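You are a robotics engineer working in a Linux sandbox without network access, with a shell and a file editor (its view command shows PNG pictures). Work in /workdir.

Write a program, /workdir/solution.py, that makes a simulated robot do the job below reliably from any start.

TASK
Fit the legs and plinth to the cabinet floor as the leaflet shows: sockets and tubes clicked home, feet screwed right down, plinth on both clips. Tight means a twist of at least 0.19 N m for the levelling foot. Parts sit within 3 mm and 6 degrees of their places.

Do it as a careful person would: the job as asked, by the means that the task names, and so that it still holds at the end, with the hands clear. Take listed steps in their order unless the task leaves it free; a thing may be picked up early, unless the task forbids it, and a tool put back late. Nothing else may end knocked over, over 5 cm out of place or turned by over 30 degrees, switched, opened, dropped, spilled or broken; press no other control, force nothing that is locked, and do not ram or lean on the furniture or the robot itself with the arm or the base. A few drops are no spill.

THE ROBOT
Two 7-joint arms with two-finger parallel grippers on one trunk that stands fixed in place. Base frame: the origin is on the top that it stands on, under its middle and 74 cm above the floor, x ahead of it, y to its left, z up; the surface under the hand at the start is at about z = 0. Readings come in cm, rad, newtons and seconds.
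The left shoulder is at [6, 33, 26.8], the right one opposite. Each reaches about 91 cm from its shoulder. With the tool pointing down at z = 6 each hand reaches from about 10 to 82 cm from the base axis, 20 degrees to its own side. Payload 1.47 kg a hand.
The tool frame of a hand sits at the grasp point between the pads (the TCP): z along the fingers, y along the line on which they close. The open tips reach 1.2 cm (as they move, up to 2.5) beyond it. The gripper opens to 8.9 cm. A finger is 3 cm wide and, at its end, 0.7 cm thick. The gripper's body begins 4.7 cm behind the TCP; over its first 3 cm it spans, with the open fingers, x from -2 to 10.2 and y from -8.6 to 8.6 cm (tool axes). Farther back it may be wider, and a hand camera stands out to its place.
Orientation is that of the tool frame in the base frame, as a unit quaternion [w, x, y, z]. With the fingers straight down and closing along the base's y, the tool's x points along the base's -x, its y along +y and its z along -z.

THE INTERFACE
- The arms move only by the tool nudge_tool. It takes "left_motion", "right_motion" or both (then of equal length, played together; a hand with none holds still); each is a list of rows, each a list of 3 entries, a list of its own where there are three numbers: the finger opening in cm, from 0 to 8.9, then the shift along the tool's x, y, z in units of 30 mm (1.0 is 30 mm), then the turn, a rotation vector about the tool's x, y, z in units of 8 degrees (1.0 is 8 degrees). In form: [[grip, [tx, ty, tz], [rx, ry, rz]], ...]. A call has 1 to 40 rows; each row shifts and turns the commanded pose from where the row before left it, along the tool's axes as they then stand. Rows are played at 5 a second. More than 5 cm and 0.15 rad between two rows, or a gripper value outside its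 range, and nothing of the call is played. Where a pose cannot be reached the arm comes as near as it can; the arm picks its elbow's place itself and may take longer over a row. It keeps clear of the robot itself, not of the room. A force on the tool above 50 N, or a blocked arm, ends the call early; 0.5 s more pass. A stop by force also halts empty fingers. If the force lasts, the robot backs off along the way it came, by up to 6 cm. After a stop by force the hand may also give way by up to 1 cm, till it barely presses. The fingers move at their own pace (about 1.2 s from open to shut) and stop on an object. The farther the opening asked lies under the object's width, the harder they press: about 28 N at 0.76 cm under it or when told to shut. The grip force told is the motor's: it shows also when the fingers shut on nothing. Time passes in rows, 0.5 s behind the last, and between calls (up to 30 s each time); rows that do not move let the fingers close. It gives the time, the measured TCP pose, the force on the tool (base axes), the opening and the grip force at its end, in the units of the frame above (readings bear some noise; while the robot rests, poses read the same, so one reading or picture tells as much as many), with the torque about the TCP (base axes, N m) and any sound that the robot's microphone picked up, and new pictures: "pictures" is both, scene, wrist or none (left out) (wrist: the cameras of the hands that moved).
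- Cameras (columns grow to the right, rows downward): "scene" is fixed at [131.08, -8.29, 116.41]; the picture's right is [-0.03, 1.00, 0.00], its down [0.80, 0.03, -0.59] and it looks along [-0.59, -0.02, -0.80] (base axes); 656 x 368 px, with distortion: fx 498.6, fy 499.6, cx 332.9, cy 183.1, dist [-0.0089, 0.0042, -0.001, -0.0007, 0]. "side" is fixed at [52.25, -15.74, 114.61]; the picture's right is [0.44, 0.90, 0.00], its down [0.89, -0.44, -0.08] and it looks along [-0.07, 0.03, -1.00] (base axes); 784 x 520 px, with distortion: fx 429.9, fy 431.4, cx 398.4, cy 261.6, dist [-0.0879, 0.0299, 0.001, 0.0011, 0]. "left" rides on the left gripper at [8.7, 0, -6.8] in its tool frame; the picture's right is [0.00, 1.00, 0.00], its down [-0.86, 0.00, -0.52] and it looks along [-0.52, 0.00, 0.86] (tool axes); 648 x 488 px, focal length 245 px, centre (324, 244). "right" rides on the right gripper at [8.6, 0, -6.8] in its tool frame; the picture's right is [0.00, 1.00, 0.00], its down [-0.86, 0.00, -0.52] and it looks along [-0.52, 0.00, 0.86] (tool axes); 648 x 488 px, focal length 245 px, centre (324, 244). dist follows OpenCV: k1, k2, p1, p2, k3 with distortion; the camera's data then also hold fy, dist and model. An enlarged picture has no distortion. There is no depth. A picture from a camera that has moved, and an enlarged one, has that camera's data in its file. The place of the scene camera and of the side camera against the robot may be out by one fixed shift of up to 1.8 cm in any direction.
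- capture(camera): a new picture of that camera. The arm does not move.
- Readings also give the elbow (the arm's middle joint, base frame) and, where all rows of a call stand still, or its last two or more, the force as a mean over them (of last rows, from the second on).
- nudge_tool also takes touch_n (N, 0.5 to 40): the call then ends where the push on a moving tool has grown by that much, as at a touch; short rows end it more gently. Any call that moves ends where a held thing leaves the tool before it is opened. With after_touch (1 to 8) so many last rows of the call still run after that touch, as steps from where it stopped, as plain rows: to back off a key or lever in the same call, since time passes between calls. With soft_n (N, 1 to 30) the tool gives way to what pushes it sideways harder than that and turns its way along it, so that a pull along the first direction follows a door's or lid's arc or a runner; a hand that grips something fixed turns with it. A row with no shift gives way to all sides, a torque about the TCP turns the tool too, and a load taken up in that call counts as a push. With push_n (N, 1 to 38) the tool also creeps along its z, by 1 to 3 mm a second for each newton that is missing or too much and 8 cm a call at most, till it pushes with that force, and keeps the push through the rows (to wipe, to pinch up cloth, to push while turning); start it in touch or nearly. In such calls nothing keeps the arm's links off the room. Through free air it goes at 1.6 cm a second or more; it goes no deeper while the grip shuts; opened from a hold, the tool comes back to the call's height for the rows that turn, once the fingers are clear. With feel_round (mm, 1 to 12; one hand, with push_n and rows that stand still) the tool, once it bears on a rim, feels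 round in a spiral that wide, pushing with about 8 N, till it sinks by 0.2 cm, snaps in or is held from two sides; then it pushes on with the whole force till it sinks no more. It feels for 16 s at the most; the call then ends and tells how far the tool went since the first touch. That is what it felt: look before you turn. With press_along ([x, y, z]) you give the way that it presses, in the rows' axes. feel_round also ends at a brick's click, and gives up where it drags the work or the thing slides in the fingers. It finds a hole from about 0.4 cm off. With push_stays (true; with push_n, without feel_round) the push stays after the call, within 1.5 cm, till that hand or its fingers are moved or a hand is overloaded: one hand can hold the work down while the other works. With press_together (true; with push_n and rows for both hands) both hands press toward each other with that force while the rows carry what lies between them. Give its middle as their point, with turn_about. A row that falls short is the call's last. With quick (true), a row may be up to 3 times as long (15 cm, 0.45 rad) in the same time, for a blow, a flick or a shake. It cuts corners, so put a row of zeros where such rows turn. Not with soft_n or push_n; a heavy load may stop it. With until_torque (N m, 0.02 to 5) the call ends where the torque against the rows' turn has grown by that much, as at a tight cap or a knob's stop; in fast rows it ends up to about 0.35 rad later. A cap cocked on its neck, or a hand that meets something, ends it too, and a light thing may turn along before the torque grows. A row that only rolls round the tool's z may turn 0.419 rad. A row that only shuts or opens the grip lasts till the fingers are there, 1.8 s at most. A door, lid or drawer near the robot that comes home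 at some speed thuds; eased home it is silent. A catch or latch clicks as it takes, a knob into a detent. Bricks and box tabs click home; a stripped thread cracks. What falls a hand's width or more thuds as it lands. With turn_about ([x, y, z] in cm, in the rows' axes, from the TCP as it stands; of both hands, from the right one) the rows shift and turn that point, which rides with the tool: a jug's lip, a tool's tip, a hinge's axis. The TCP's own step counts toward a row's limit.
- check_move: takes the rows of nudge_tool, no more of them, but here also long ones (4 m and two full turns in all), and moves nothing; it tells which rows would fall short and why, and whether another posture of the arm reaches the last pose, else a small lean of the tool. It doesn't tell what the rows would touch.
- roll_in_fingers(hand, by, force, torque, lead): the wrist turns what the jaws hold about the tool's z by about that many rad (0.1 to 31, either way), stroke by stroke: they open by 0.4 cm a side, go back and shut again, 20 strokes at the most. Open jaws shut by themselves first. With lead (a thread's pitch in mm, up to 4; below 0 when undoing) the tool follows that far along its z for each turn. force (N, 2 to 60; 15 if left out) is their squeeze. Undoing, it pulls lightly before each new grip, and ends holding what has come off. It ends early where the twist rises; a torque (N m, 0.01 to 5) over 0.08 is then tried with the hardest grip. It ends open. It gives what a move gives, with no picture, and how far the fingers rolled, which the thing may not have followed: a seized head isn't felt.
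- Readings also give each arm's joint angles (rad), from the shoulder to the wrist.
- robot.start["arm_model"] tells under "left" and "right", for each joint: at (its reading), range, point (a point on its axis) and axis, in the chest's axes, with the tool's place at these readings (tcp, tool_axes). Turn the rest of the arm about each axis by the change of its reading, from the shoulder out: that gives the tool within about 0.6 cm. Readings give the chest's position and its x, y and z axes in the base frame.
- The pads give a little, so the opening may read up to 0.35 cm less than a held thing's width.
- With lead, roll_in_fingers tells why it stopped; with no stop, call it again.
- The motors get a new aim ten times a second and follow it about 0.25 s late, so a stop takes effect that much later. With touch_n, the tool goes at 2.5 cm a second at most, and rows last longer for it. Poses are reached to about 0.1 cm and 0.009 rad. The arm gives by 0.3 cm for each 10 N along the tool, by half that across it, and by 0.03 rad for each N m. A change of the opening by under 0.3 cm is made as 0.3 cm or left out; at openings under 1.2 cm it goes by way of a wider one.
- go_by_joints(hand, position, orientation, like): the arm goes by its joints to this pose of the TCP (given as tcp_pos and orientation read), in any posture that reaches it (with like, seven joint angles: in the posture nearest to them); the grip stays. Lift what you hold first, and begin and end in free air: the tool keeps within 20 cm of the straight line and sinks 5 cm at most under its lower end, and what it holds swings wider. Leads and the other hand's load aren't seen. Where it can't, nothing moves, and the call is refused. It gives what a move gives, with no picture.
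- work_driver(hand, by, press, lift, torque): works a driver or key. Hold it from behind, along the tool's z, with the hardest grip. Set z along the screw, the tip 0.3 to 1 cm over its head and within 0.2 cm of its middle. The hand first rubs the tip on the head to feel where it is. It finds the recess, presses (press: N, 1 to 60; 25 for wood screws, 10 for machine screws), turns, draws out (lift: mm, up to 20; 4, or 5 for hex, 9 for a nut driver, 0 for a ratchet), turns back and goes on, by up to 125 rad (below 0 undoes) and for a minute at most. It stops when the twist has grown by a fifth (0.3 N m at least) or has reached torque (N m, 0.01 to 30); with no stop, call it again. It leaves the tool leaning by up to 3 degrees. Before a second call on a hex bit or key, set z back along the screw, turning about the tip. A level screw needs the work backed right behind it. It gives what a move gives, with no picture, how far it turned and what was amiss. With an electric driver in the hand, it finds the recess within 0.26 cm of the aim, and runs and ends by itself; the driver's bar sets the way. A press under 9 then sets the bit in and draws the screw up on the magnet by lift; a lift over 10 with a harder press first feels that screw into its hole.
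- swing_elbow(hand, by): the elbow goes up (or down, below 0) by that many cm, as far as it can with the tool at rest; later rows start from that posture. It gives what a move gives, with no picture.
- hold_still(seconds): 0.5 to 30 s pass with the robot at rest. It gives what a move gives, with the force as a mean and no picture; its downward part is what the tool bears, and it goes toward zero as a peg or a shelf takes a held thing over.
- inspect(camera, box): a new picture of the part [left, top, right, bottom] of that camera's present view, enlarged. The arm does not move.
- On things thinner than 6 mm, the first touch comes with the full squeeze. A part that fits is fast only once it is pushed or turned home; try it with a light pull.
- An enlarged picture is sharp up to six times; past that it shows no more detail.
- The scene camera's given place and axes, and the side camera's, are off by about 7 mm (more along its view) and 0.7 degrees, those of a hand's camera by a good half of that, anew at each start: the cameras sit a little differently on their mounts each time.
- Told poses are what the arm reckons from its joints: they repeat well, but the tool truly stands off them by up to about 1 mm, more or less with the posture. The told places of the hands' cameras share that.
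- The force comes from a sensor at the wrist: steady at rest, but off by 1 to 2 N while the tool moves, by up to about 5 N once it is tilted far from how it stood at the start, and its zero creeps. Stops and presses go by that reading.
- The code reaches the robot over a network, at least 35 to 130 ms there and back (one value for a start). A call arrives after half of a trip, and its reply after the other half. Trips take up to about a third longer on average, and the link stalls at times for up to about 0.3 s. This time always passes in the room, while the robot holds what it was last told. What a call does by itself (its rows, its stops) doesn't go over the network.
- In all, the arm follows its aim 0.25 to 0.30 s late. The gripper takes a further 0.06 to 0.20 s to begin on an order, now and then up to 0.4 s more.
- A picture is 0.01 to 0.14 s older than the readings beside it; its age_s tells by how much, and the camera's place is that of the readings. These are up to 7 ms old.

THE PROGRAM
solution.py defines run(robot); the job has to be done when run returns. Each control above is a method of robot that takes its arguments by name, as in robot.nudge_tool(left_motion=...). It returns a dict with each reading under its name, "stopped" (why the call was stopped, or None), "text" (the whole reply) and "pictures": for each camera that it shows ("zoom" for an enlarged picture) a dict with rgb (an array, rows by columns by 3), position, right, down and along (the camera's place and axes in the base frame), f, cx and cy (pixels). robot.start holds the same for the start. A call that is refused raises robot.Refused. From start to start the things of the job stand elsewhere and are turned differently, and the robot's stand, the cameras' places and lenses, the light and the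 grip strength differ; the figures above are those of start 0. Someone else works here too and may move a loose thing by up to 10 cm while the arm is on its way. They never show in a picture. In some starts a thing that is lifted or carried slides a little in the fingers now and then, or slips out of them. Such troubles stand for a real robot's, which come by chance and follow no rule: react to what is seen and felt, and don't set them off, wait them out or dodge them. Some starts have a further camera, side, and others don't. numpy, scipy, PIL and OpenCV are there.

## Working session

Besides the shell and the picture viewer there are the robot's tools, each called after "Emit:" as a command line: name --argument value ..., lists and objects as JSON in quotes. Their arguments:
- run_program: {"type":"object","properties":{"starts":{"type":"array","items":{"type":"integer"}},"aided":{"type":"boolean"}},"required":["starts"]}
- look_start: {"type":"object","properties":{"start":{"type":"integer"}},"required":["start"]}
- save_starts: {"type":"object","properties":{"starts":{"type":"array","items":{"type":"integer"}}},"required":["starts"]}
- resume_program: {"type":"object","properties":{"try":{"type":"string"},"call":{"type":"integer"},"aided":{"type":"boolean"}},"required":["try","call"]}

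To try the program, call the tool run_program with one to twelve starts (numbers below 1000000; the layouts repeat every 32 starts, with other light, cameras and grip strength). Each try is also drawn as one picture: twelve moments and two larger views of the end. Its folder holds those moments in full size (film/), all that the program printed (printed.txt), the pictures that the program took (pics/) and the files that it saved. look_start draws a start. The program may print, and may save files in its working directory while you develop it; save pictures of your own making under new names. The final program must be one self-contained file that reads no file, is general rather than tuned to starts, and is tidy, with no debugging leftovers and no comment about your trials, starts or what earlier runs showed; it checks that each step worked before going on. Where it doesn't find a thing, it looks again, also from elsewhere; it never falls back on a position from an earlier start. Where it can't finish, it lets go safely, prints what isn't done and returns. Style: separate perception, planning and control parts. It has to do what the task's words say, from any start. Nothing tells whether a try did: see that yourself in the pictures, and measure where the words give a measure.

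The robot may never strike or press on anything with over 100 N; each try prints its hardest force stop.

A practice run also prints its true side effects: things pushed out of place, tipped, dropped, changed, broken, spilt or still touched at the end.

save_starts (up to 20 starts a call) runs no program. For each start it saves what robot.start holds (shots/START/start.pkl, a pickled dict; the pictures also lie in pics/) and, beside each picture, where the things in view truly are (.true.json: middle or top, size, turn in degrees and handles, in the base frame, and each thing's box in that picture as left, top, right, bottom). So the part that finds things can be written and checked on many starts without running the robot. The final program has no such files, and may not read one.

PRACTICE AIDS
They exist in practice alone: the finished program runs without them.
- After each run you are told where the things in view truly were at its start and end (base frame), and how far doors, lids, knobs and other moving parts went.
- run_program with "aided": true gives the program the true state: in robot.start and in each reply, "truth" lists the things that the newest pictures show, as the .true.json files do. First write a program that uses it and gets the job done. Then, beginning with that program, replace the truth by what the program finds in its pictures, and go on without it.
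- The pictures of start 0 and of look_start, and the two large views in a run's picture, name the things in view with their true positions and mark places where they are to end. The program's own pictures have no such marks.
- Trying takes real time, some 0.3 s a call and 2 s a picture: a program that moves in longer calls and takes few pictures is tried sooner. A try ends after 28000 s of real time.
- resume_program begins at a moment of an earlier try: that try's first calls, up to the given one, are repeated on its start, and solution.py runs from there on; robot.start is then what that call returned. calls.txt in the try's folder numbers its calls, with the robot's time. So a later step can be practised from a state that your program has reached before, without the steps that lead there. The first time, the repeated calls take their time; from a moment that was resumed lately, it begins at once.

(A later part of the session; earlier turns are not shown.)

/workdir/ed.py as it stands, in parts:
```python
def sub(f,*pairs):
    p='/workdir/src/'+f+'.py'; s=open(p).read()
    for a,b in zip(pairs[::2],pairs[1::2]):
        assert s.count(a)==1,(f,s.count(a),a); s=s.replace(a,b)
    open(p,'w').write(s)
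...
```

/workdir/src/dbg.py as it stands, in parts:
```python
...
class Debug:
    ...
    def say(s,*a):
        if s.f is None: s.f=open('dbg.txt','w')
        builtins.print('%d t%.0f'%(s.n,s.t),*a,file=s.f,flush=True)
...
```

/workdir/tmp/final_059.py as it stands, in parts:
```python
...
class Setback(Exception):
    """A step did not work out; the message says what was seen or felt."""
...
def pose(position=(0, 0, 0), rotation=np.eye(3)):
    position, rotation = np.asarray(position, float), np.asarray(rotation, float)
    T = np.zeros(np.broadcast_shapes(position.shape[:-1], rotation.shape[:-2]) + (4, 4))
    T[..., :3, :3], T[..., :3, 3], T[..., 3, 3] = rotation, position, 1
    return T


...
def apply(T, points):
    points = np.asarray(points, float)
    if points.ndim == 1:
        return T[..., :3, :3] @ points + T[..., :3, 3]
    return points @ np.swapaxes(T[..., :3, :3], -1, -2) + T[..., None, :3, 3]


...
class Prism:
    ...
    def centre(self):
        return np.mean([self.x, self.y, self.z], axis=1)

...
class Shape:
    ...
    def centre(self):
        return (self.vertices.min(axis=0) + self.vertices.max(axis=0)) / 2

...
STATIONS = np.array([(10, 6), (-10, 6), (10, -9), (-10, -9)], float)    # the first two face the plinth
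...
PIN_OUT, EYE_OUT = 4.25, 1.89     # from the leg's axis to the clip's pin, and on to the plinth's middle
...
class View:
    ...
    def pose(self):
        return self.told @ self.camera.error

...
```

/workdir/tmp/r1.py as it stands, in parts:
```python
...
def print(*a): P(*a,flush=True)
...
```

View /workdir/runs/059_start401/film.png

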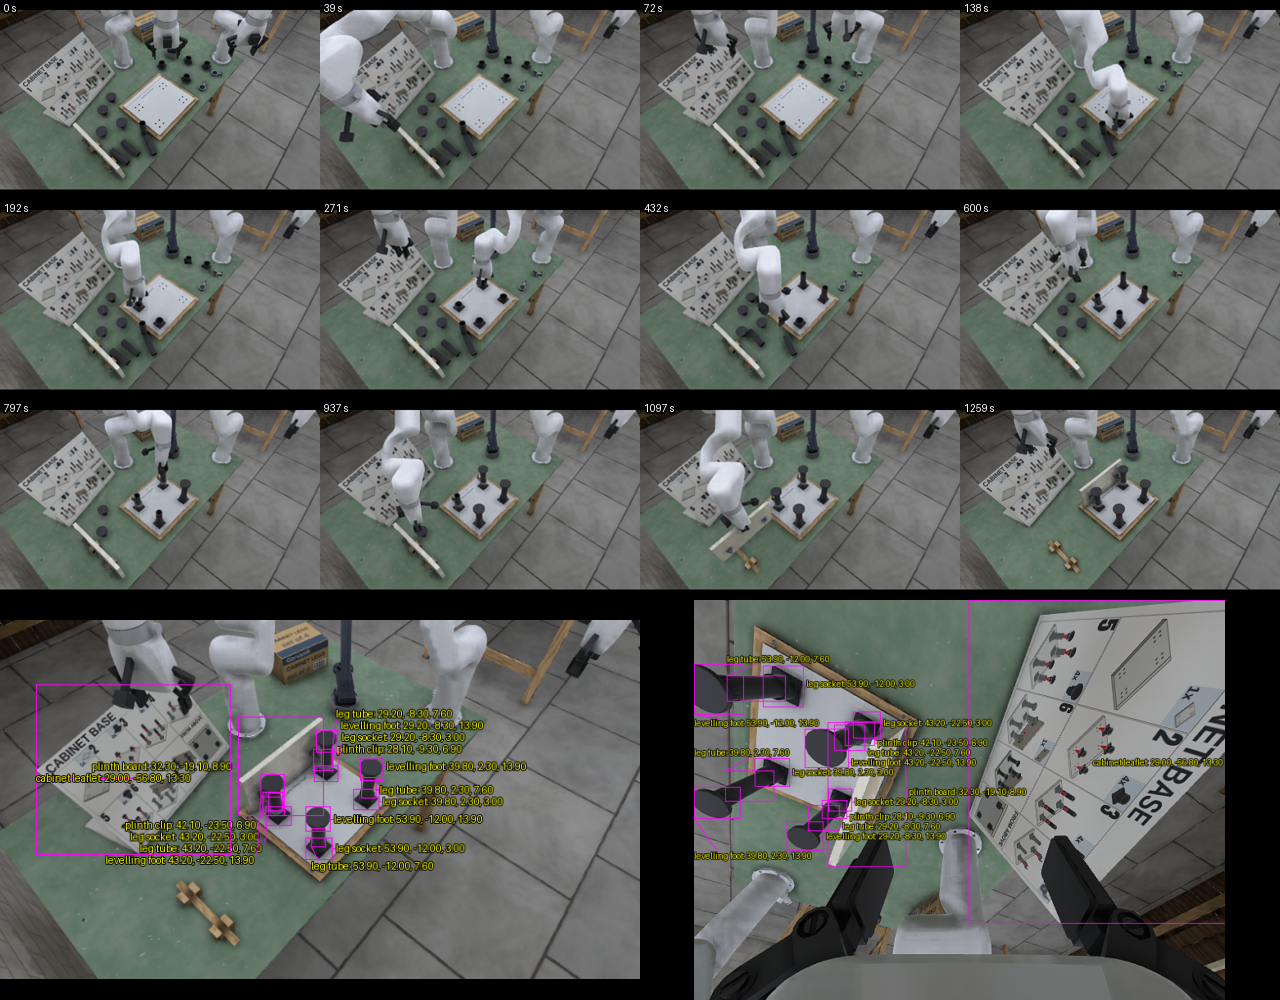

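```bash
cd /workdir; for d in runs/059_*; do echo $d; cat $d/printed.txt; done; ls runs/059_start401 runs/059_start401/film; ls runs/059_start401/pics | tail -12; tail -25 runs/059_start401/calls.txt | cut -c1-260; sed -n 560,760p src/p4b.py
```

```text
runs/059_start379
Trying again: the clip cannot be brought to its place as it is held.
Trying again: a foot is not where it was.
runs/059_start380
Trying again: a socket is not where it was.
runs/059_start381
runs/059_start382
Trying again: the tube has left the fingers.
Trying again: the tube has left the fingers.
runs/059_start383
Trying again: a socket is not where it was.
runs/059_start391
Trying again: the left hand cannot get to its goal.
Trying again: the left hand cannot get to its goal.
runs/059_start396
Trying again: the socket has to be taken another way.
Trying again: a tube is not where it was.
Trying again: the right hand cannot get to its goal.
runs/059_start399
Trying again: a tube is not where it was.
Trying again: the foot has left the fingers.
runs/059_start401
Trying again: a tube is not where it was.
runs/059_start406
runs/059_start401:
calls.txt
film
film.png
pics
printed.txt
solution.py

runs/059_start401/film:
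00_0s.png
01_39s.png
02_72s.png
03_138s.png
04_192s.png
05_271s.png
06_432s.png
07_600s.png
08_797s.png
09_937s.png
10_1097s.png
11_1259s.png
706_zoom.json
706_zoom.png
708_zoom.json
708_zoom.png
710_zoom.json
710_zoom.png
712_zoom.json
712_zoom.png
714_zoom.json
714_zoom.png
716_zoom.json
716_zoom.png
636 1214.6 s nudge_tool
637 1215.5 s nudge_tool
638 1216.4 s nudge_tool
639 1217.7 s nudge_tool
640 1219.2 s nudge_tool
641 1220.6 s go_by_joints
642 1222.5 s nudge_tool
643 1222.7 s inspect
644 1226.7 s go_by_joints
645 1226.8 s inspect
646 1229.2 s go_by_joints
647 1229.4 s inspect
648 1231.3 s go_by_joints
649 1231.5 s inspect
650 1235.1 s go_by_joints
651 1235.2 s inspect
652 1236.5 s go_by_joints
653 1236.7 s inspect
654 1245.5 s go_by_joints
655 1245.7 s inspect
656 1248.7 s go_by_joints
657 1248.9 s inspect
658 1250.3 s go_by_joints
659 1250.5 s inspect
660 1259.2 s go_by_joints
            self.reject(thing, "does not click this way up", lost=False)
        if not arm.clicks:
            self.reject(thing, "did not click")

    def screw_down(self, foot):
        """Run the foot down its thread in long strokes, then tighten it."""
        width, seat = 2 * FOOT.pieces[0].half[0], SEATS[FOOT]
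        arm, tool = self.go_over(foot, width + 1.0)
        arm.move(raised(tool, -2.4), step=0.5, touch=6)
        to_turn = 2 * np.pi * ((foot.pose[2, 3] - seat.home) / THREAD_PITCH - 0.45)
        while to_turn > 0.1:
            way = arm.kinematics.signs[6]
            arm.set_gap(width + 1.0)
            arm.roll(-2.7 - way * arm.joints[6])
            arm.settle(pose([*tool[:2, 3], arm.tool[2, 3]]) @ turn(Z, heading(arm.tool) + np.pi) @ DOWN)
            arm.set_gap(width - 1.0)
            if arm.gap < width - 0.7:
                arm.set_gap(width + 1.0)
                arm.move(raised(tool, 2.0))
                self.reject(foot, "is not on its tube")
            stopped = arm.roll(min(to_turn, 5.4), push_n=4, until_torque=0.2)["stopped"]
            DBG.say(" stroke", (arm.tool - tool)[:3, 3].round(2), arm.joints[6], arm.readings[arm.hand + "_torque"], arm.readings[arm.hand + "_contact_force"], stopped)  #DBG
            to_turn = 0 if stopped else to_turn - 5.4
        foot.pose[2, 3] = seat.home
        arm.set_gap(width + 1.0)
        arm.roll(-1.5 - arm.kinematics.signs[6] * arm.joints[6])
        reply = arm.call("roll_in_fingers", hand=arm.hand, by=25, force=20, torque=TIGHT, lead=10 * THREAD_PITCH)
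        DBG.say(" roll", (arm.tool - tool)[:3, 3].round(2), reply["stopped"], reply["text"][-45:])  #DBG
        arm.asked_gap = float(width + 1.2)
        arm.move(raised(arm.tool, 5.0))
        if "torque asked" not in (reply["stopped"] or ""):
            raise Setback("the foot did not come tight")

    def measure(self, thing):
        """Look closely at a part in its seat and note just where it sits; tells whether it was seen there."""
        for arm in (self.arms["right"], self.arms["left"]):
            views = self.tour(arm, thing.top, 3, details=[thing.corners], span=27.0)
            seen, share = fit_seated(thing, views, self.without(thing))
            for view in views: DBG.fit("meas", view, thing, seen, share, self.without(thing), self.panels[arm.hand], view is not views[0])  #DBG
            if share > 0.45 and distance(seen.pose, thing.pose) < 0.5:
                thing.pose = seen.pose
                return True
        return False

    def swing_clip(self, clip, goal):
        """Take a clip by its pin and swing it round its tube toward the goal, by 45 degrees at most."""
        def arc():
            angle = np.clip(rotation_between(clip.pose, goal)[2], *rad([-45, 45]))
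            return clip.pose @ turn(Z, np.linspace(0, angle, int(abs(angle) / 0.2) + 2)[1:])

        if transfer := plan_transfer(self.spaces(clip), clip, arc()[-1:], BACK_OFF, BY_THE_PIN):
            arm = self.seize(clip, transfer)
            for stop in arc():
                arm.settle(stop @ transfer.grasp)
            self.let_go(arm)
            clip.pose = pose(goal[:3, 3]) @ turn(Z, heading(clip.pose))

    def aim_clip(self, station):
        """Turn a clip until its pin points straight at the plinth's side."""
        clip, goal = self.placed[CLIP, station], self.place_of(CLIP, station, "right", SEATS[CLIP].home)
        for allowed in rad([2.5, 2.5, 4.5]):
            if not (self.measure(clip) or (FOOT, station) in self.placed):      # under a foot it cannot come off
                self.reject(clip, "is not on its tube")
            if abs(rotation_between(clip.pose, goal)[2]) < allowed:
                return
            with suppress(Refusal):
                self.swing_clip(clip, goal)
        raise Setback("a clip's pin does not point at the plinth's side")

    def locate_legs(self):
        """Take the panel's pose anew from its legs: it has play in its frame, and the screwing shifts it."""
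        legs = Thing(LEGS, self.panels["right"])
        views = self.tour(self.arms["right"], legs.top, 3, details=[legs.corners], span=32.0)
        seen, share = fit_resting(legs, views, self.of(PLINTH, CLIP), 0.4)
        for view in views: DBG.fit("LEGS", view, legs, seen, share, [], None, view is not views[0])  #DBG
        if share > 0.4:
            self.panels["right"] = seen.pose

    def ready_clips(self):
        """Aim both clips for the plinth; a plinth that has missed them goes back to its rack first."""
        rack = raised(self.of(RACK)[0].pose, RACK_FLOOR)
        for plinth in self.loose([PLINTH]):
            if distance(plinth.pose, self.place_of(PLINTH, 0, "right", PANEL_TOP)) < 8:
                if transfer := plan_transfer(self.spaces(plinth), plinth, rack[None], BACK_OFF):
                    self.put_aside(self.seize(plinth, transfer))
                    self.find_plinth(plinth)
        self.locate_legs()
        for station in range(2):
            self.aim_clip(station)

    def check_seated(self, thing):
        """Look whether a part stands where it was fastened."""
        view = self.active.look(self.other(self.active), thing.corners)
        seen, share = fit_resting(thing, [view], self.without(thing), 0.6)
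        DBG.fit("seat", view, thing, seen, share, self.without(thing))  #DBG
        if not (share > 0.5 and distance(seen.pose, thing.pose) < 0.4 or self.measure(thing)):
            self.reject(thing, "is not in its place")

    def check_plinth(self, plinth):
        """Look whether both pins stand in the plinth's eyes."""
        clips = [self.placed[CLIP, n] for n in range(2)]
        if not self.measure(plinth):
            self.reject(plinth, "is not in its place")
        for clip in clips:
            self.measure(clip)
        pins = np.array([apply(clip.pose, PIN_OUT * Y) for clip in clips])
        eyes = apply(plinth.pose, grid(STATIONS[:2, 0], [-EYE_OUT], [0]))
        DBG.say(" pin-eye", (pins - eyes).round(2).tolist())  #DBG
        if np.linalg.norm((pins - eyes)[:, :2], axis=1).max() > 0.8:
            self.reject(plinth, "is not on both pins")

    def align_plinth(self, plinth):
        """Slide the plinth along, the clips turning with it, until it is midway between the legs."""
        for allowed in (0.11, 0.13, 0.22):
            self.check_plinth(plinth)
            shift = self.centring(plinth.pose)
            DBG.say(" off centre", shift[:3, 3].round(2))  #DBG
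            if distance(shift, pose()) < allowed:
                return
            if transfer := plan_transfer(self.spaces(plinth), plinth, plinth.pose[None], BACK_OFF):
                arm = self.seize(plinth, transfer)
                arm.settle(shift @ arm.tool)
                self.let_go(arm)
                plinth.pose = self.centring(plinth.pose) @ plinth.pose
        raise Setback("the plinth is not midway between the legs")

    def fit(self, shape, station):
        """One step of the leaflet: bring a part, fasten it and check it."""
        if (shape, station) not in self.placed:
            if shape is PLINTH:
                self.ready_clips()
            self.bring(shape, station)
        thing = self.placed[shape, station]
        if shape in (SOCKET, TUBE) and not self.active.clicks:
            self.click_home(thing)
        elif shape is FOOT:
            self.screw_down(thing)
        thing.pose[2, 3] = SEATS[shape].home
        if shape is CLIP:
            self.aim_clip(station)
        elif shape is PLINTH:
            self.align_plinth(thing)
        else:
            self.check_seated(thing)

    # ---- the whole job

    def search_the_work(self, shape, station):
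        """A part that is found nowhere else may have fallen into its place, or onto what has been fitted."""
        seat, panel = SEATS[shape], self.panels["right"]
        thing = Thing(shape, self.place_of(shape, station, self.active.hand, seat.rest if shape is FOOT else seat.home))
        known = any(np.linalg.norm(part.centre - thing.centre) < 1 for part in self.loose([shape]))
        if not known and self.measure(thing):
            self.placed[shape, station] = thing
        else:
            views = self.tour(self.arms["right"], apply(panel, 6 * Z), 5, span=34.0)
            thing = views and find_perched(shape, views, panel, self.things)
        if thing:
            self.things.append(thing)
            self.missing.remove(shape)

    def recover(self, shape, station):
        """After a setback: put down what is held, and look again for what may have moved."""
        if self.active.load in self.placed.values():
            self.let_go(self.active)
        elif self.active.load:
            self.put_aside(self.active)
        while self.doubted:
            thing = self.doubted.pop()
            if thing in self.loose():
                self.find_again(thing)
        if shape in self.missing and (shape, station) not in self.placed:
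            self.search_the_work(shape, station)

    def next_step(self):
        """The next step in the leaflet's order; stations far from the parts come first."""
        shape = self.to_do[0][0]
        parts = [thing.pose for thing in self.loose([shape])]
        return max((step for step in self.to_do if step[0] is shape),
                   key=lambda step: sum(distance(self.place_of(*step, "right", 0), part) for part in parts))

    def work(self):
        DBG.resume(self)  #DBG
        self.survey()
        step, setbacks = None, Counter()
        while self.to_do:
            if step not in self.to_do or step[0] is not self.to_do[0][0]:
                DBG.checkpoint(self)  #DBG
                step = self.next_step()
            try:
                self.recover(*step)
                self.fit(*step)
                self.to_do.remove(step)
            except Setback as setback:
                setbacks[step] += 1
                if setbacks[step] >= ATTEMPTS or isinstance(setback, DeadEnd):
                    raise
                print(f"Trying again: {setback}.")

    def withdraw(self):
        """Set down gently whatever is still held, and take both hands away from the work."""
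```

```bash
cd /workdir && grep -n "def centring" -A12 src/p4b.py; grep -n "def place_of" -A14 src/p4b.py; grep -n "PIN_OUT\|EYE_OUT\|^STATIONS\|^PLINTH\|PLINTH_OUT" -A1 src/p1_base.py | head -50
```

```text
230:    def centring(self, plinth_pose):
231-        """The shift that brings the plinth midway between the legs."""
232-        panel = self.panels["right"]
233-        return pose(panel[:3, 0] * ((panel - plinth_pose)[:3, 3] @ panel[:3, 0]))
234-
235-    def spaces(self, thing):
236-        """Each arm's room for handling this thing, the arm that is already at work first."""
237-        return {arm.hand: self.space(arm, thing) for arm in (self.active, self.other(self.active))}
238-
239-    def seize(self, thing, transfer):
240-        """Look at the thing from just above it, then close the fingers on it."""
241-        arm = self.active = self.arms[transfer.hand]
242-        DBG.say("take", thing.shape.name, thing.centre.round(1), transfer.hand, transfer.dbg, np.degrees([tilt(thing.pose @ transfer.grasp), tilt(transfer.target @ transfer.grasp)]).round())  #DBG
223:    def place_of(self, shape, station, hand, height):
224-        if shape is PLINTH:
225-            a, b = (apply(self.placed[CLIP, n].pose, PIN_OUT * Y) for n in range(2))
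226-            between = pose([*(a + b)[:2] / 2, height]) @ turn(Z, np.arctan2(a[1] - b[1], a[0] - b[0]))
227-            return between @ pose(EYE_OUT * Y)
228-        return self.panels[hand] @ pose([*STATIONS[station], height])
229-
230-    def centring(self, plinth_pose):
231-        """The shift that brings the plinth midway between the legs."""
232-        panel = self.panels["right"]
233-        return pose(panel[:3, 0] * ((panel - plinth_pose)[:3, 3] @ panel[:3, 0]))
234-
235-    def spaces(self, thing):
236-        """Each arm's room for handling this thing, the arm that is already at work first."""
237-        return {arm.hand: self.space(arm, thing) for arm in (self.active, self.other(self.active))}
271:STATIONS = np.array([(10, 6), (-10, 6), (10, -9), (-10, -9)], float)    # the first two face the plinth
272-PEGS = np.array([(1.4, 1.4), (-1.4, 1.4), (-1.4, -1.4), (1.4, -1.4)])
--
277:PIN_OUT, EYE_OUT = 4.25, 1.89     # from the leg's axis to the clip's pin, and on to the plinth's middle
278-
--
291:             cylinder(0.4, 1.5, 3.45, (0, PIN_OUT))),
292-    "grey dull", (*(Hold(1, 1.0, depth, aside) for depth in (0.8, 0.4) for aside in (-0.8, 0.8)),
--
303:PLINTH = Shape(
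304:    "plinth", (block(29.8, 1.6, 0, 14.2), *(cylinder(0.85, 5, 6, (x, -EYE_OUT), bore=0.47) for x in (-10, 10))),
305-    "white", (Hold(0, 10.1, 2.0), Hold(0, 11.8, 1.8, pitches=(-30, 30))), band=(13.2, 14.2))
```

```bash
cd /workdir && ls shots | head -40; ls shots/17 2>/dev/null; ls shots/17/pics 2>/dev/null; python3 - <<'E'
import json,glob
for f in sorted(glob.glob('/workdir/shots/17/**/*.true.json',recursive=True))[:1]:
    print(f); print(open(f).read()[:3000])
E
```

```text
0
1
10
11
12
13
14
15
16
17
18
19
3
4
5
6
7
8
9
pics
start.pkl
000_left.json
000_left.png
000_left.true.json
000_right.json
000_right.png
000_right.true.json
000_scene.json
000_scene.png
000_scene.true.json
000_side.json
000_side.png
000_side.true.json
/workdir/shots/17/pics/000_left.true.json
{"time_s": 0.0, "things": [{"name": "plinth clip", "centre": [30.2, 15.7, 1.9], "size": [4.0, 6.8, 3.8], "yaw": 52.0, "tilt": 0, "foot_top_z": [0.0, 3.8], "box": [232, 56, 275, 115]}, {"name": "plinth clip", "centre": [20.7, 26.3, 1.9], "size": [4.0, 6.8, 3.8], "yaw": -19.0, "tilt": 0, "foot_top_z": [0.0, 3.8]}, {"name": "plinth board", "centre": [69.3, -40.3, 7.5], "size": [29.8, 3.5, 14.2], "yaw": 45.0, "tilt": 0, "foot_top_z": [0.4, 14.6], "box": [0, 297, 93, 408]}, {"name": "leg socket", "centre": [24.2, 6.3, 2.1], "size": [5.0, 5.0, 4.1], "yaw": -156.0, "tilt": 0, "foot_top_z": [0.0, 4.1], "box": [124, 0, 195, 58]}, {"name": "leg tube", "centre": [65.2, -17.2, 1.5], "size": [3.1, 3.1, 10.4], "yaw": -158.0, "tilt": 90, "foot_top_z": [0.0, 3.1], "box": [82, 274, 141, 322]}, {"name": "levelling foot", "centre": [53.4, -31.0, 2.5], "size": [5.6, 5.6, 4.9], "yaw": 44.0, "tilt": 0, "foot_top_z": [0.0, 4.9], "box": [0, 237, 19, 269]}, {"name": "leg socket", "centre": [14.1, 20.9, 2.1], "size": [5.0, 5.0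, 4.1], "yaw": 43.0, "tilt": 0, "foot_top_z": [0.0, 4.1]}, {"name": "leg tube", "centre": [66.0, -26.7, 1.5], "size": [3.1, 3.1, 10.4], "yaw": -132.0, "tilt": 90, "foot_top_z": [0.0, 3.1], "box": [49, 290, 102, 321]}, {"name": "levelling foot", "centre": [36.9, -37.7, 2.5], "size": [5.6, 5.6, 4.9], "yaw": -45.0, "tilt": 0, "foot_top_z": [0.0, 4.9]}, {"name": "leg socket", "centre": [11.6, -7.9, 2.1], "size": [5.0, 5.0, 4.1], "yaw": -122.0, "tilt": 0, "foot_top_z": [0.0, 4.1]}, {"name": "leg tube", "centre": [57.8, -20.1, 5.2], "size": [3.1, 3.1, 10.4], "yaw": 78.0, "tilt": 0, "foot_top_z": [0.0, 10.4], "box": [16, 258, 95, 311]}, {"name": "levelling foot", "centre": [45.0, -41.3, 2.5], "size": [5.6, 5.6, 4.9], "yaw": -174.0, "tilt": 0, "foot_top_z": [0.0, 4.9]}, {"name": "leg socket", "centre": [8.5, 9.7, 2.1], "size": [5.0, 5.0, 4.1], "yaw": 179.0, "tilt": 0, "foot_top_z": [0.0, 4.1]}, {"name": "leg tube", "centre": [69.9, -31.5, 1.5], "size": [3.1, 3.1, 10.4], "yaw": -129.0, "tilt": 90, "foot_top_z": [0.0, 3.1], "box": [17, 304, 88, 333]}, {"name": "levelling foot", "centre": [57.7, -40.6, 2.5], "size": [5.6, 5.6, 4.9], "yaw": -169.0, "tilt": 0, "foot_top_z": [0.0, 4.9]}, {"name": "cabinet floor panel", "centre": [40.4, -11.2, 0.9], "size": [30.0, 27.0, 1.8], "yaw": 135.0, "tilt": 0, "foot_top_z": [0.0, 1.8], "box": [0, 0, 218, 281]}]}
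```

```bash
cd /workdir && ls runs/059_start401/pics | grep png | tail -14; python3 - <<'E'
import glob,cv2,numpy as np
fs=sorted(glob.glob('/workdir/runs/059_start401/pics/*_zoom.png'))[-9:]
ims=[cv2.imread(f) for f in fs]
print([i.shape for i in ims])
def fit(i):
    s=min(520/i.shape[1],400/i.shape[0]); j=cv2.resize(i,None,fx=s,fy=s,interpolation=cv2.INTER_AREA)
    o=np.zeros((400,520,3),np.uint8); o[:j.shape[0],:j.shape[1]]=j; return o
ims=[fit(i) for i in ims]
cv2.imwrite('/workdir/tmp/m.png',np.vstack([np.hstack(ims[k:k+3]) for k in (0,3,6)]))
E
grep -n "def insert" -A75 src/p4b.py; grep -n "def let_go" -A22 src/p4b.py; grep -n "def fit_seated" -A25 src/p2*.py; grep -n "^SEATS" -B12 -A10 src/p*.py
```

```text
679_zoom.png
681_zoom.png
683_zoom.png
685_zoom.png
688_right.png
700_zoom.png
702_zoom.png
704_zoom.png
706_zoom.png
708_zoom.png
710_zoom.png
712_zoom.png
714_zoom.png
716_zoom.png
[(488, 648, 3), (488, 648, 3), (488, 648, 3), (488, 648, 3), (488, 648, 3), (488, 648, 3), (488, 648, 3), (488, 648, 3), (488, 648, 3)]
380:    def insert(self, arm, targets, seat, mate):
381-        """Lower the held part into its seat; the targets are its poses where it comes to rest."""
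382-        def height():
383-            return arm.load.pose[2, 3]
384-
385-        def binds():
386-            """A clip that binds on its tube would lift the panel if pulled; once let go, it slides down."""
387-            depth = seat.mouth - height()
388-            return depth > 1.3 or depth > 0.3 and arm.move(raised(arm.tool, depth), step=0.15, touch=3.5)
389-
390-        entered = seat.rest + min(0.5 * (seat.mouth - seat.rest), 0.5)
391-        for _ in range(3):
392-            tool = self.hover(arm, targets, seat.stroke, mate)
393-            arm.settle(raised(tool, seat.mouth + 0.5 - seat.rest))
394-            arm.move(raised(tool, max(seat.mouth - 1.0 - seat.rest, -0.1)), step=0.15, touch=4)
395-            DBG.say(" enter", round(height(), 2))  #DBG
396-            if height() > max(seat.mouth - 0.7, entered):
397-                arm.push(8, feel_round=4)
398-                tool = raised(arm.tool, seat.rest - height())
399-            if entered < height() < seat.mouth - 0.3:
400-                arm.move(tool, step=0.4, touch=10)
401-            DBG.say(" in", round(height(), 2), arm.readings[arm.hand + "_contact_force"])  #DBG
402-            if height() < entered or arm.load.shape is CLIP and binds():
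403-                return
404-            arm.knocked = True
405-            arm.move(raised(arm.tool, seat.rest + seat.stroke - height()), step=1.0)
406-        raise Setback(f"the {arm.load.shape.name} does not go into its place")
407-
408-    def let_go(self, arm):
409-        """Open the fingers and lift them clear of the part, and of the leg that it is on."""
410-        top = max(thing.top[2] for thing in self.of(*SEATS)
411-                  if np.linalg.norm((thing.pose - arm.load.pose)[:2, 3]) < 1.0)
412-        arm.release()
413-        lowest = carry(arm.tool, hand_balls(arm.gap))[:, 2].min()
414-        arm.move(backed_off(arm.tool, np.clip(top + 1.5 - lowest, 2.0, 11.0)))
415-
416-    def set_down(self, arm, targets):
417-        part, tool = arm.load, self.hover(arm, targets, BACK_OFF)
418-        arm.move(raised(tool, 0.6), step=0.5, touch=4)
419-        arm.move(raised(tool, -0.1), step=0.15, touch=3)
420-        self.let_go(arm)
421-        part.pose = tool @ arm.held
422-
423-    def put_aside(self, arm):
424-        """Set down what the arm holds: the plinth in its rack, a small part wherever there is room."""
425-        part = arm.load
426-        if part.shape is PLINTH:
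427-            rack = raised(self.of(RACK)[0].pose, RACK_FLOOR)
428-            self.carry_low(arm, rack)
429-            return self.set_down(arm, rack[None])
430-        spots = free_spots(self.panels["right"], self.without(part), part.centre)
431-        gaps = 0, 0.7, 1.5, 3       # the fingertips may stand out below the part
432-        for gap, rest, spot in itertools.product(gaps, part.shape.rests, spots):
433-            targets = resting_poses(part.shape, rest, spot + gap * Z).reshape(-1, 4, 4)
434-            if plan_put(self.space(arm), arm.joints, arm.held, arm.width, targets, BACK_OFF) is not None:
435-                return self.set_down(arm, targets)
436-        raise Setback(f"there is no place to set the {part.shape.name} down")
437-
438-    def stage(self, thing, serves):
439-        """Move a thing into the open, to a pose that `serves`; tells whether there was a way."""
440-        spots = free_spots(self.panels["right"], self.without(thing), thing.centre)
441-        if transfer := plan_staging(self.spaces(thing), thing, spots, serves):
442-            self.set_down(self.take(thing, transfer), look_alikes(thing.shape, transfer.target))
443-            self.doubted = []
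444-            if thing.shape.tips and lean(transfer.target) > 0.1:
445-                self.find_again(thing)
446-        return transfer is not None
447-
448-    def shove(self, thing):
449-        """Push a thing that the fingers cannot get round into the open; tells whether there was a way."""
450-        for hand, space in self.spaces(thing).items():
451-            if stroke := plan_shove(space, self.panels[hand], thing):
452-                arm = self.active = self.arms[hand]
453-                DBG.say("shove", thing.shape.name, thing.centre.round(1), (stroke[1] - stroke[0])[:2, 3].round(1))  #DBG
454-                self.park(self.other(arm))
455-                arm.set_gap(0)
408:    def let_go(self, arm):
409-        """Open the fingers and lift them clear of the part, and of the leg that it is on."""
410-        top = max(thing.top[2] for thing in self.of(*SEATS)
411-                  if np.linalg.norm((thing.pose - arm.load.pose)[:2, 3]) < 1.0)
412-        arm.release()
413-        lowest = carry(arm.tool, hand_balls(arm.gap))[:, 2].min()
414-        arm.move(backed_off(arm.tool, np.clip(top + 1.5 - lowest, 2.0, 11.0)))
415-
416-    def set_down(self, arm, targets):
417-        part, tool = arm.load, self.hover(arm, targets, BACK_OFF)
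418-        arm.move(raised(tool, 0.6), step=0.5, touch=4)
419-        arm.move(raised(tool, -0.1), step=0.15, touch=3)
420-        self.let_go(arm)
421-        part.pose = tool @ arm.held
422-
423-    def put_aside(self, arm):
424-        """Set down what the arm holds: the plinth in its rack, a small part wherever there is room."""
425-        part = arm.load
426-        if part.shape is PLINTH:
427-            rack = raised(self.of(RACK)[0].pose, RACK_FLOOR)
428-            self.carry_low(arm, rack)
429-            return self.set_down(arm, rack[None])
430-        spots = free_spots(self.panels["right"], self.without(part), part.centre)
src/p2b.py:161:def fit_seated(thing, views, others):
src/p2b.py-162-    """Fit a part in its seat. A clip may have turned on its tube: the turn that explains most edges is taken."""
src/p2b.py-163-    turns = rad(np.arange(0, 360, 6 if thing.shape is CLIP else 360))
src/p2b.py-164-    return max((fit_resting(Thing(thing.shape, guess), views, others, 0.6) for guess in thing.pose @ turn(Z, turns)),
src/p2b.py-165-               key=lambda fit: (fit[1] - 0.3) * edge_count(fit[0], views, others))
src/p2b.py-166-
src/p2b.py-167-
src/p2b.py-168-def end_for_end(tube):
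src/p2b.py-169-    return tube.pose @ pose(2 * TUBE.centre) @ turn(X, np.pi)
src/p2b.py-170-
src/p2b.py-171-
src/p2b.py-172-def tell_ends(tube, views, others):
src/p2b.py-173-    """A tube clicks in only with its tapered end. Gives its pose as it is and end for end, and how well each fits."""
src/p2b.py-174-    ways = [tube.pose, end_for_end(tube)]
src/p2b.py-175-    return ways, np.array([[fit_resting(Thing(TUBE, way), [view], others, 0.4)[1] for way in ways] for view in views])
src/p1_base.py-328-class Seat:
src/p1_base.py-329-    """Heights of a part's lowest point as it is fitted."""
src/p1_base.py-330-    mouth: float    # where it begins to enter
src/p1_base.py-331-    rest: float     # how far it sinks without force
src/p1_base.py-332-    home: float
src/p1_base.py-333-    lead: float = 3.0   # how far above the mouth it is lined up
src/p1_base.py-334-
src/p1_base.py-335-    @property
src/p1_base.py-336-    def stroke(self):
src/p1_base.py-337-        return self.mouth + self.lead - self.rest
src/p1_base.py-338-
src/p1_base.py-339-
src/p1_base.py:340:SEATS = {SOCKET: Seat(1.8, 1.0, 0.9), TUBE: Seat(5.0, 2.5, 2.4), CLIP: Seat(12.8, 5.3, 5.0),
src/p1_base.py-341-         FOOT: Seat(12.8, 12.3, 11.4), PLINTH: Seat(3.8, 1.8, 1.8, lead=0.6)}      # in the leaflet's order
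src/p1_base.py-342-THREAD_PITCH = 0.3
src/p1_base.py-343-TIGHT = 0.28        # N m
src/p1_base.py-344-
src/p1_base.py-345-FULL_OPEN = 8.9
src/p1_base.py-346-
src/p1_base.py-347-
src/p1_base.py-348-def tip_reach(gap):
src/p1_base.py-349-    """How far the fingertips reach beyond the TCP: the fingers swing on parallel links."""
src/p1_base.py-350-    return np.sqrt(5.5 ** 2 - (3.55 - (FULL_OPEN - gap) / 2) ** 2) - 3.0
```

View /workdir/tmp/m.png

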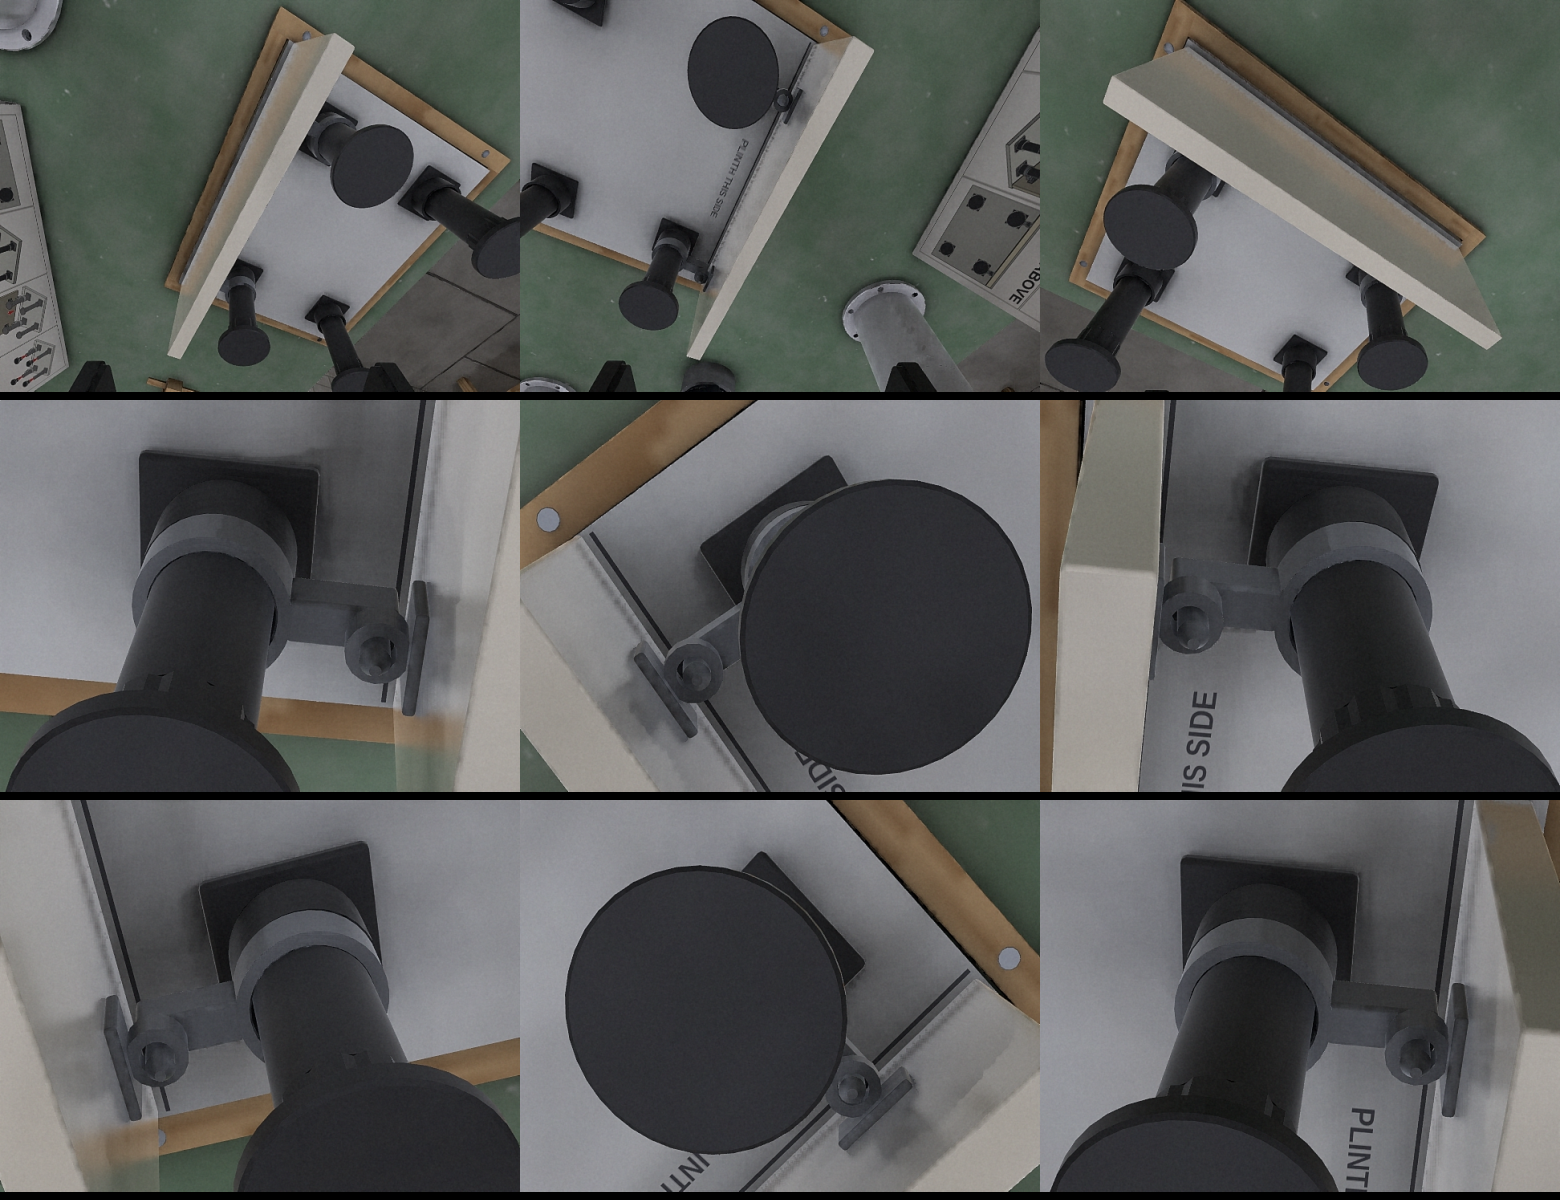

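```bash
cd /workdir && python3 - <<'E'
from ed import *
sub('p4b','''        """The shift that brings the plinth midway between the legs."""
        panel = self.panels["right"]
        return pose(panel[:3, 0] * ((panel - plinth_pose)[:3, 3] @ panel[:3, 0]))
''','''        """The shift that brings the plinth to the middle of the play that the clips leave it."""
        middle = apply(self.panels["right"], (STATIONS[0, 1] + PIN_OUT + EYE_OUT) * Y)
        return pose((middle - plinth_pose[:3, 3]) * (1, 1, 0))
''')
sub('p4b','''        """Slide the plinth along, the clips turning with it, until it is midway between the legs."""
        for allowed in (0.11, 0.13, 0.22):
''','''        """Slide the plinth, the clips turning with it, until it stands just where it belongs."""
        for allowed in (0.14, 0.17, 0.26):
''')
sub('p4b','raise Setback("the plinth is not midway between the legs")','raise Setback("the plinth stands off its place")')
sub('p4b','DBG.say(" off centre", shift[:3, 3].round(2))','DBG.say(" off centre", shift[:3, 3].round(2), plinth.centre.round(2), apply(self.panels["right"], 6 * Y).round(2))')
E
python3 build.py; grep -n "def resume" -A12 src/dbg.py
```

```text
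2350 lines
40:    def resume(s,F):
41-        if F.arms['left'].readings['t']<5: return
42-        d,n=open('/workdir/tmp/resume.txt').read().split(); st=pickle.load(open('/workdir/runs/%s/dbg.pkl'%d,'rb'))['cps'][int(n)]; s.n=int(n)+2
43-        s.restore(F,st); F.survey=lambda:None
44-        if os.path.exists('/workdir/tmp/hook.py'): exec(open('/workdir/tmp/hook.py').read(),dict(globals(),F=F))
45-    def restore(s,F,st):
46-        SH={x.name:x for x in globals().values() if isinstance(x,Shape)}
47-        F.things=[Thing(SH[a],b) for a,b in st['things']]; F.panels=st['panels']; F.studied=[F.things[i] for i in st.get('studied',[])]; F.missing=[SH[m] for m in st['missing']]
48-        F.placed={(SH[k[0]],k[1]):F.things[i] for k,i in st['placed'].items()}; F.to_do=[(SH[a],b) for a,b in st['to_do']]
49-        for h,a in F.arms.items(): vars(a.camera).update(st['cams'][h]); a.asked_gap=st['gaps'][h]
50-    def maybe_drop(s,arm,q):
51-        p=float(open('/workdir/tmp/drop.txt').read()); rng=np.random.default_rng(int(s.t*1000))
52-        if not(arm.load and arm.load.shape in SMALL) or np.abs(q-arm.joints).max()<.15 or rng.random()>p: return
```

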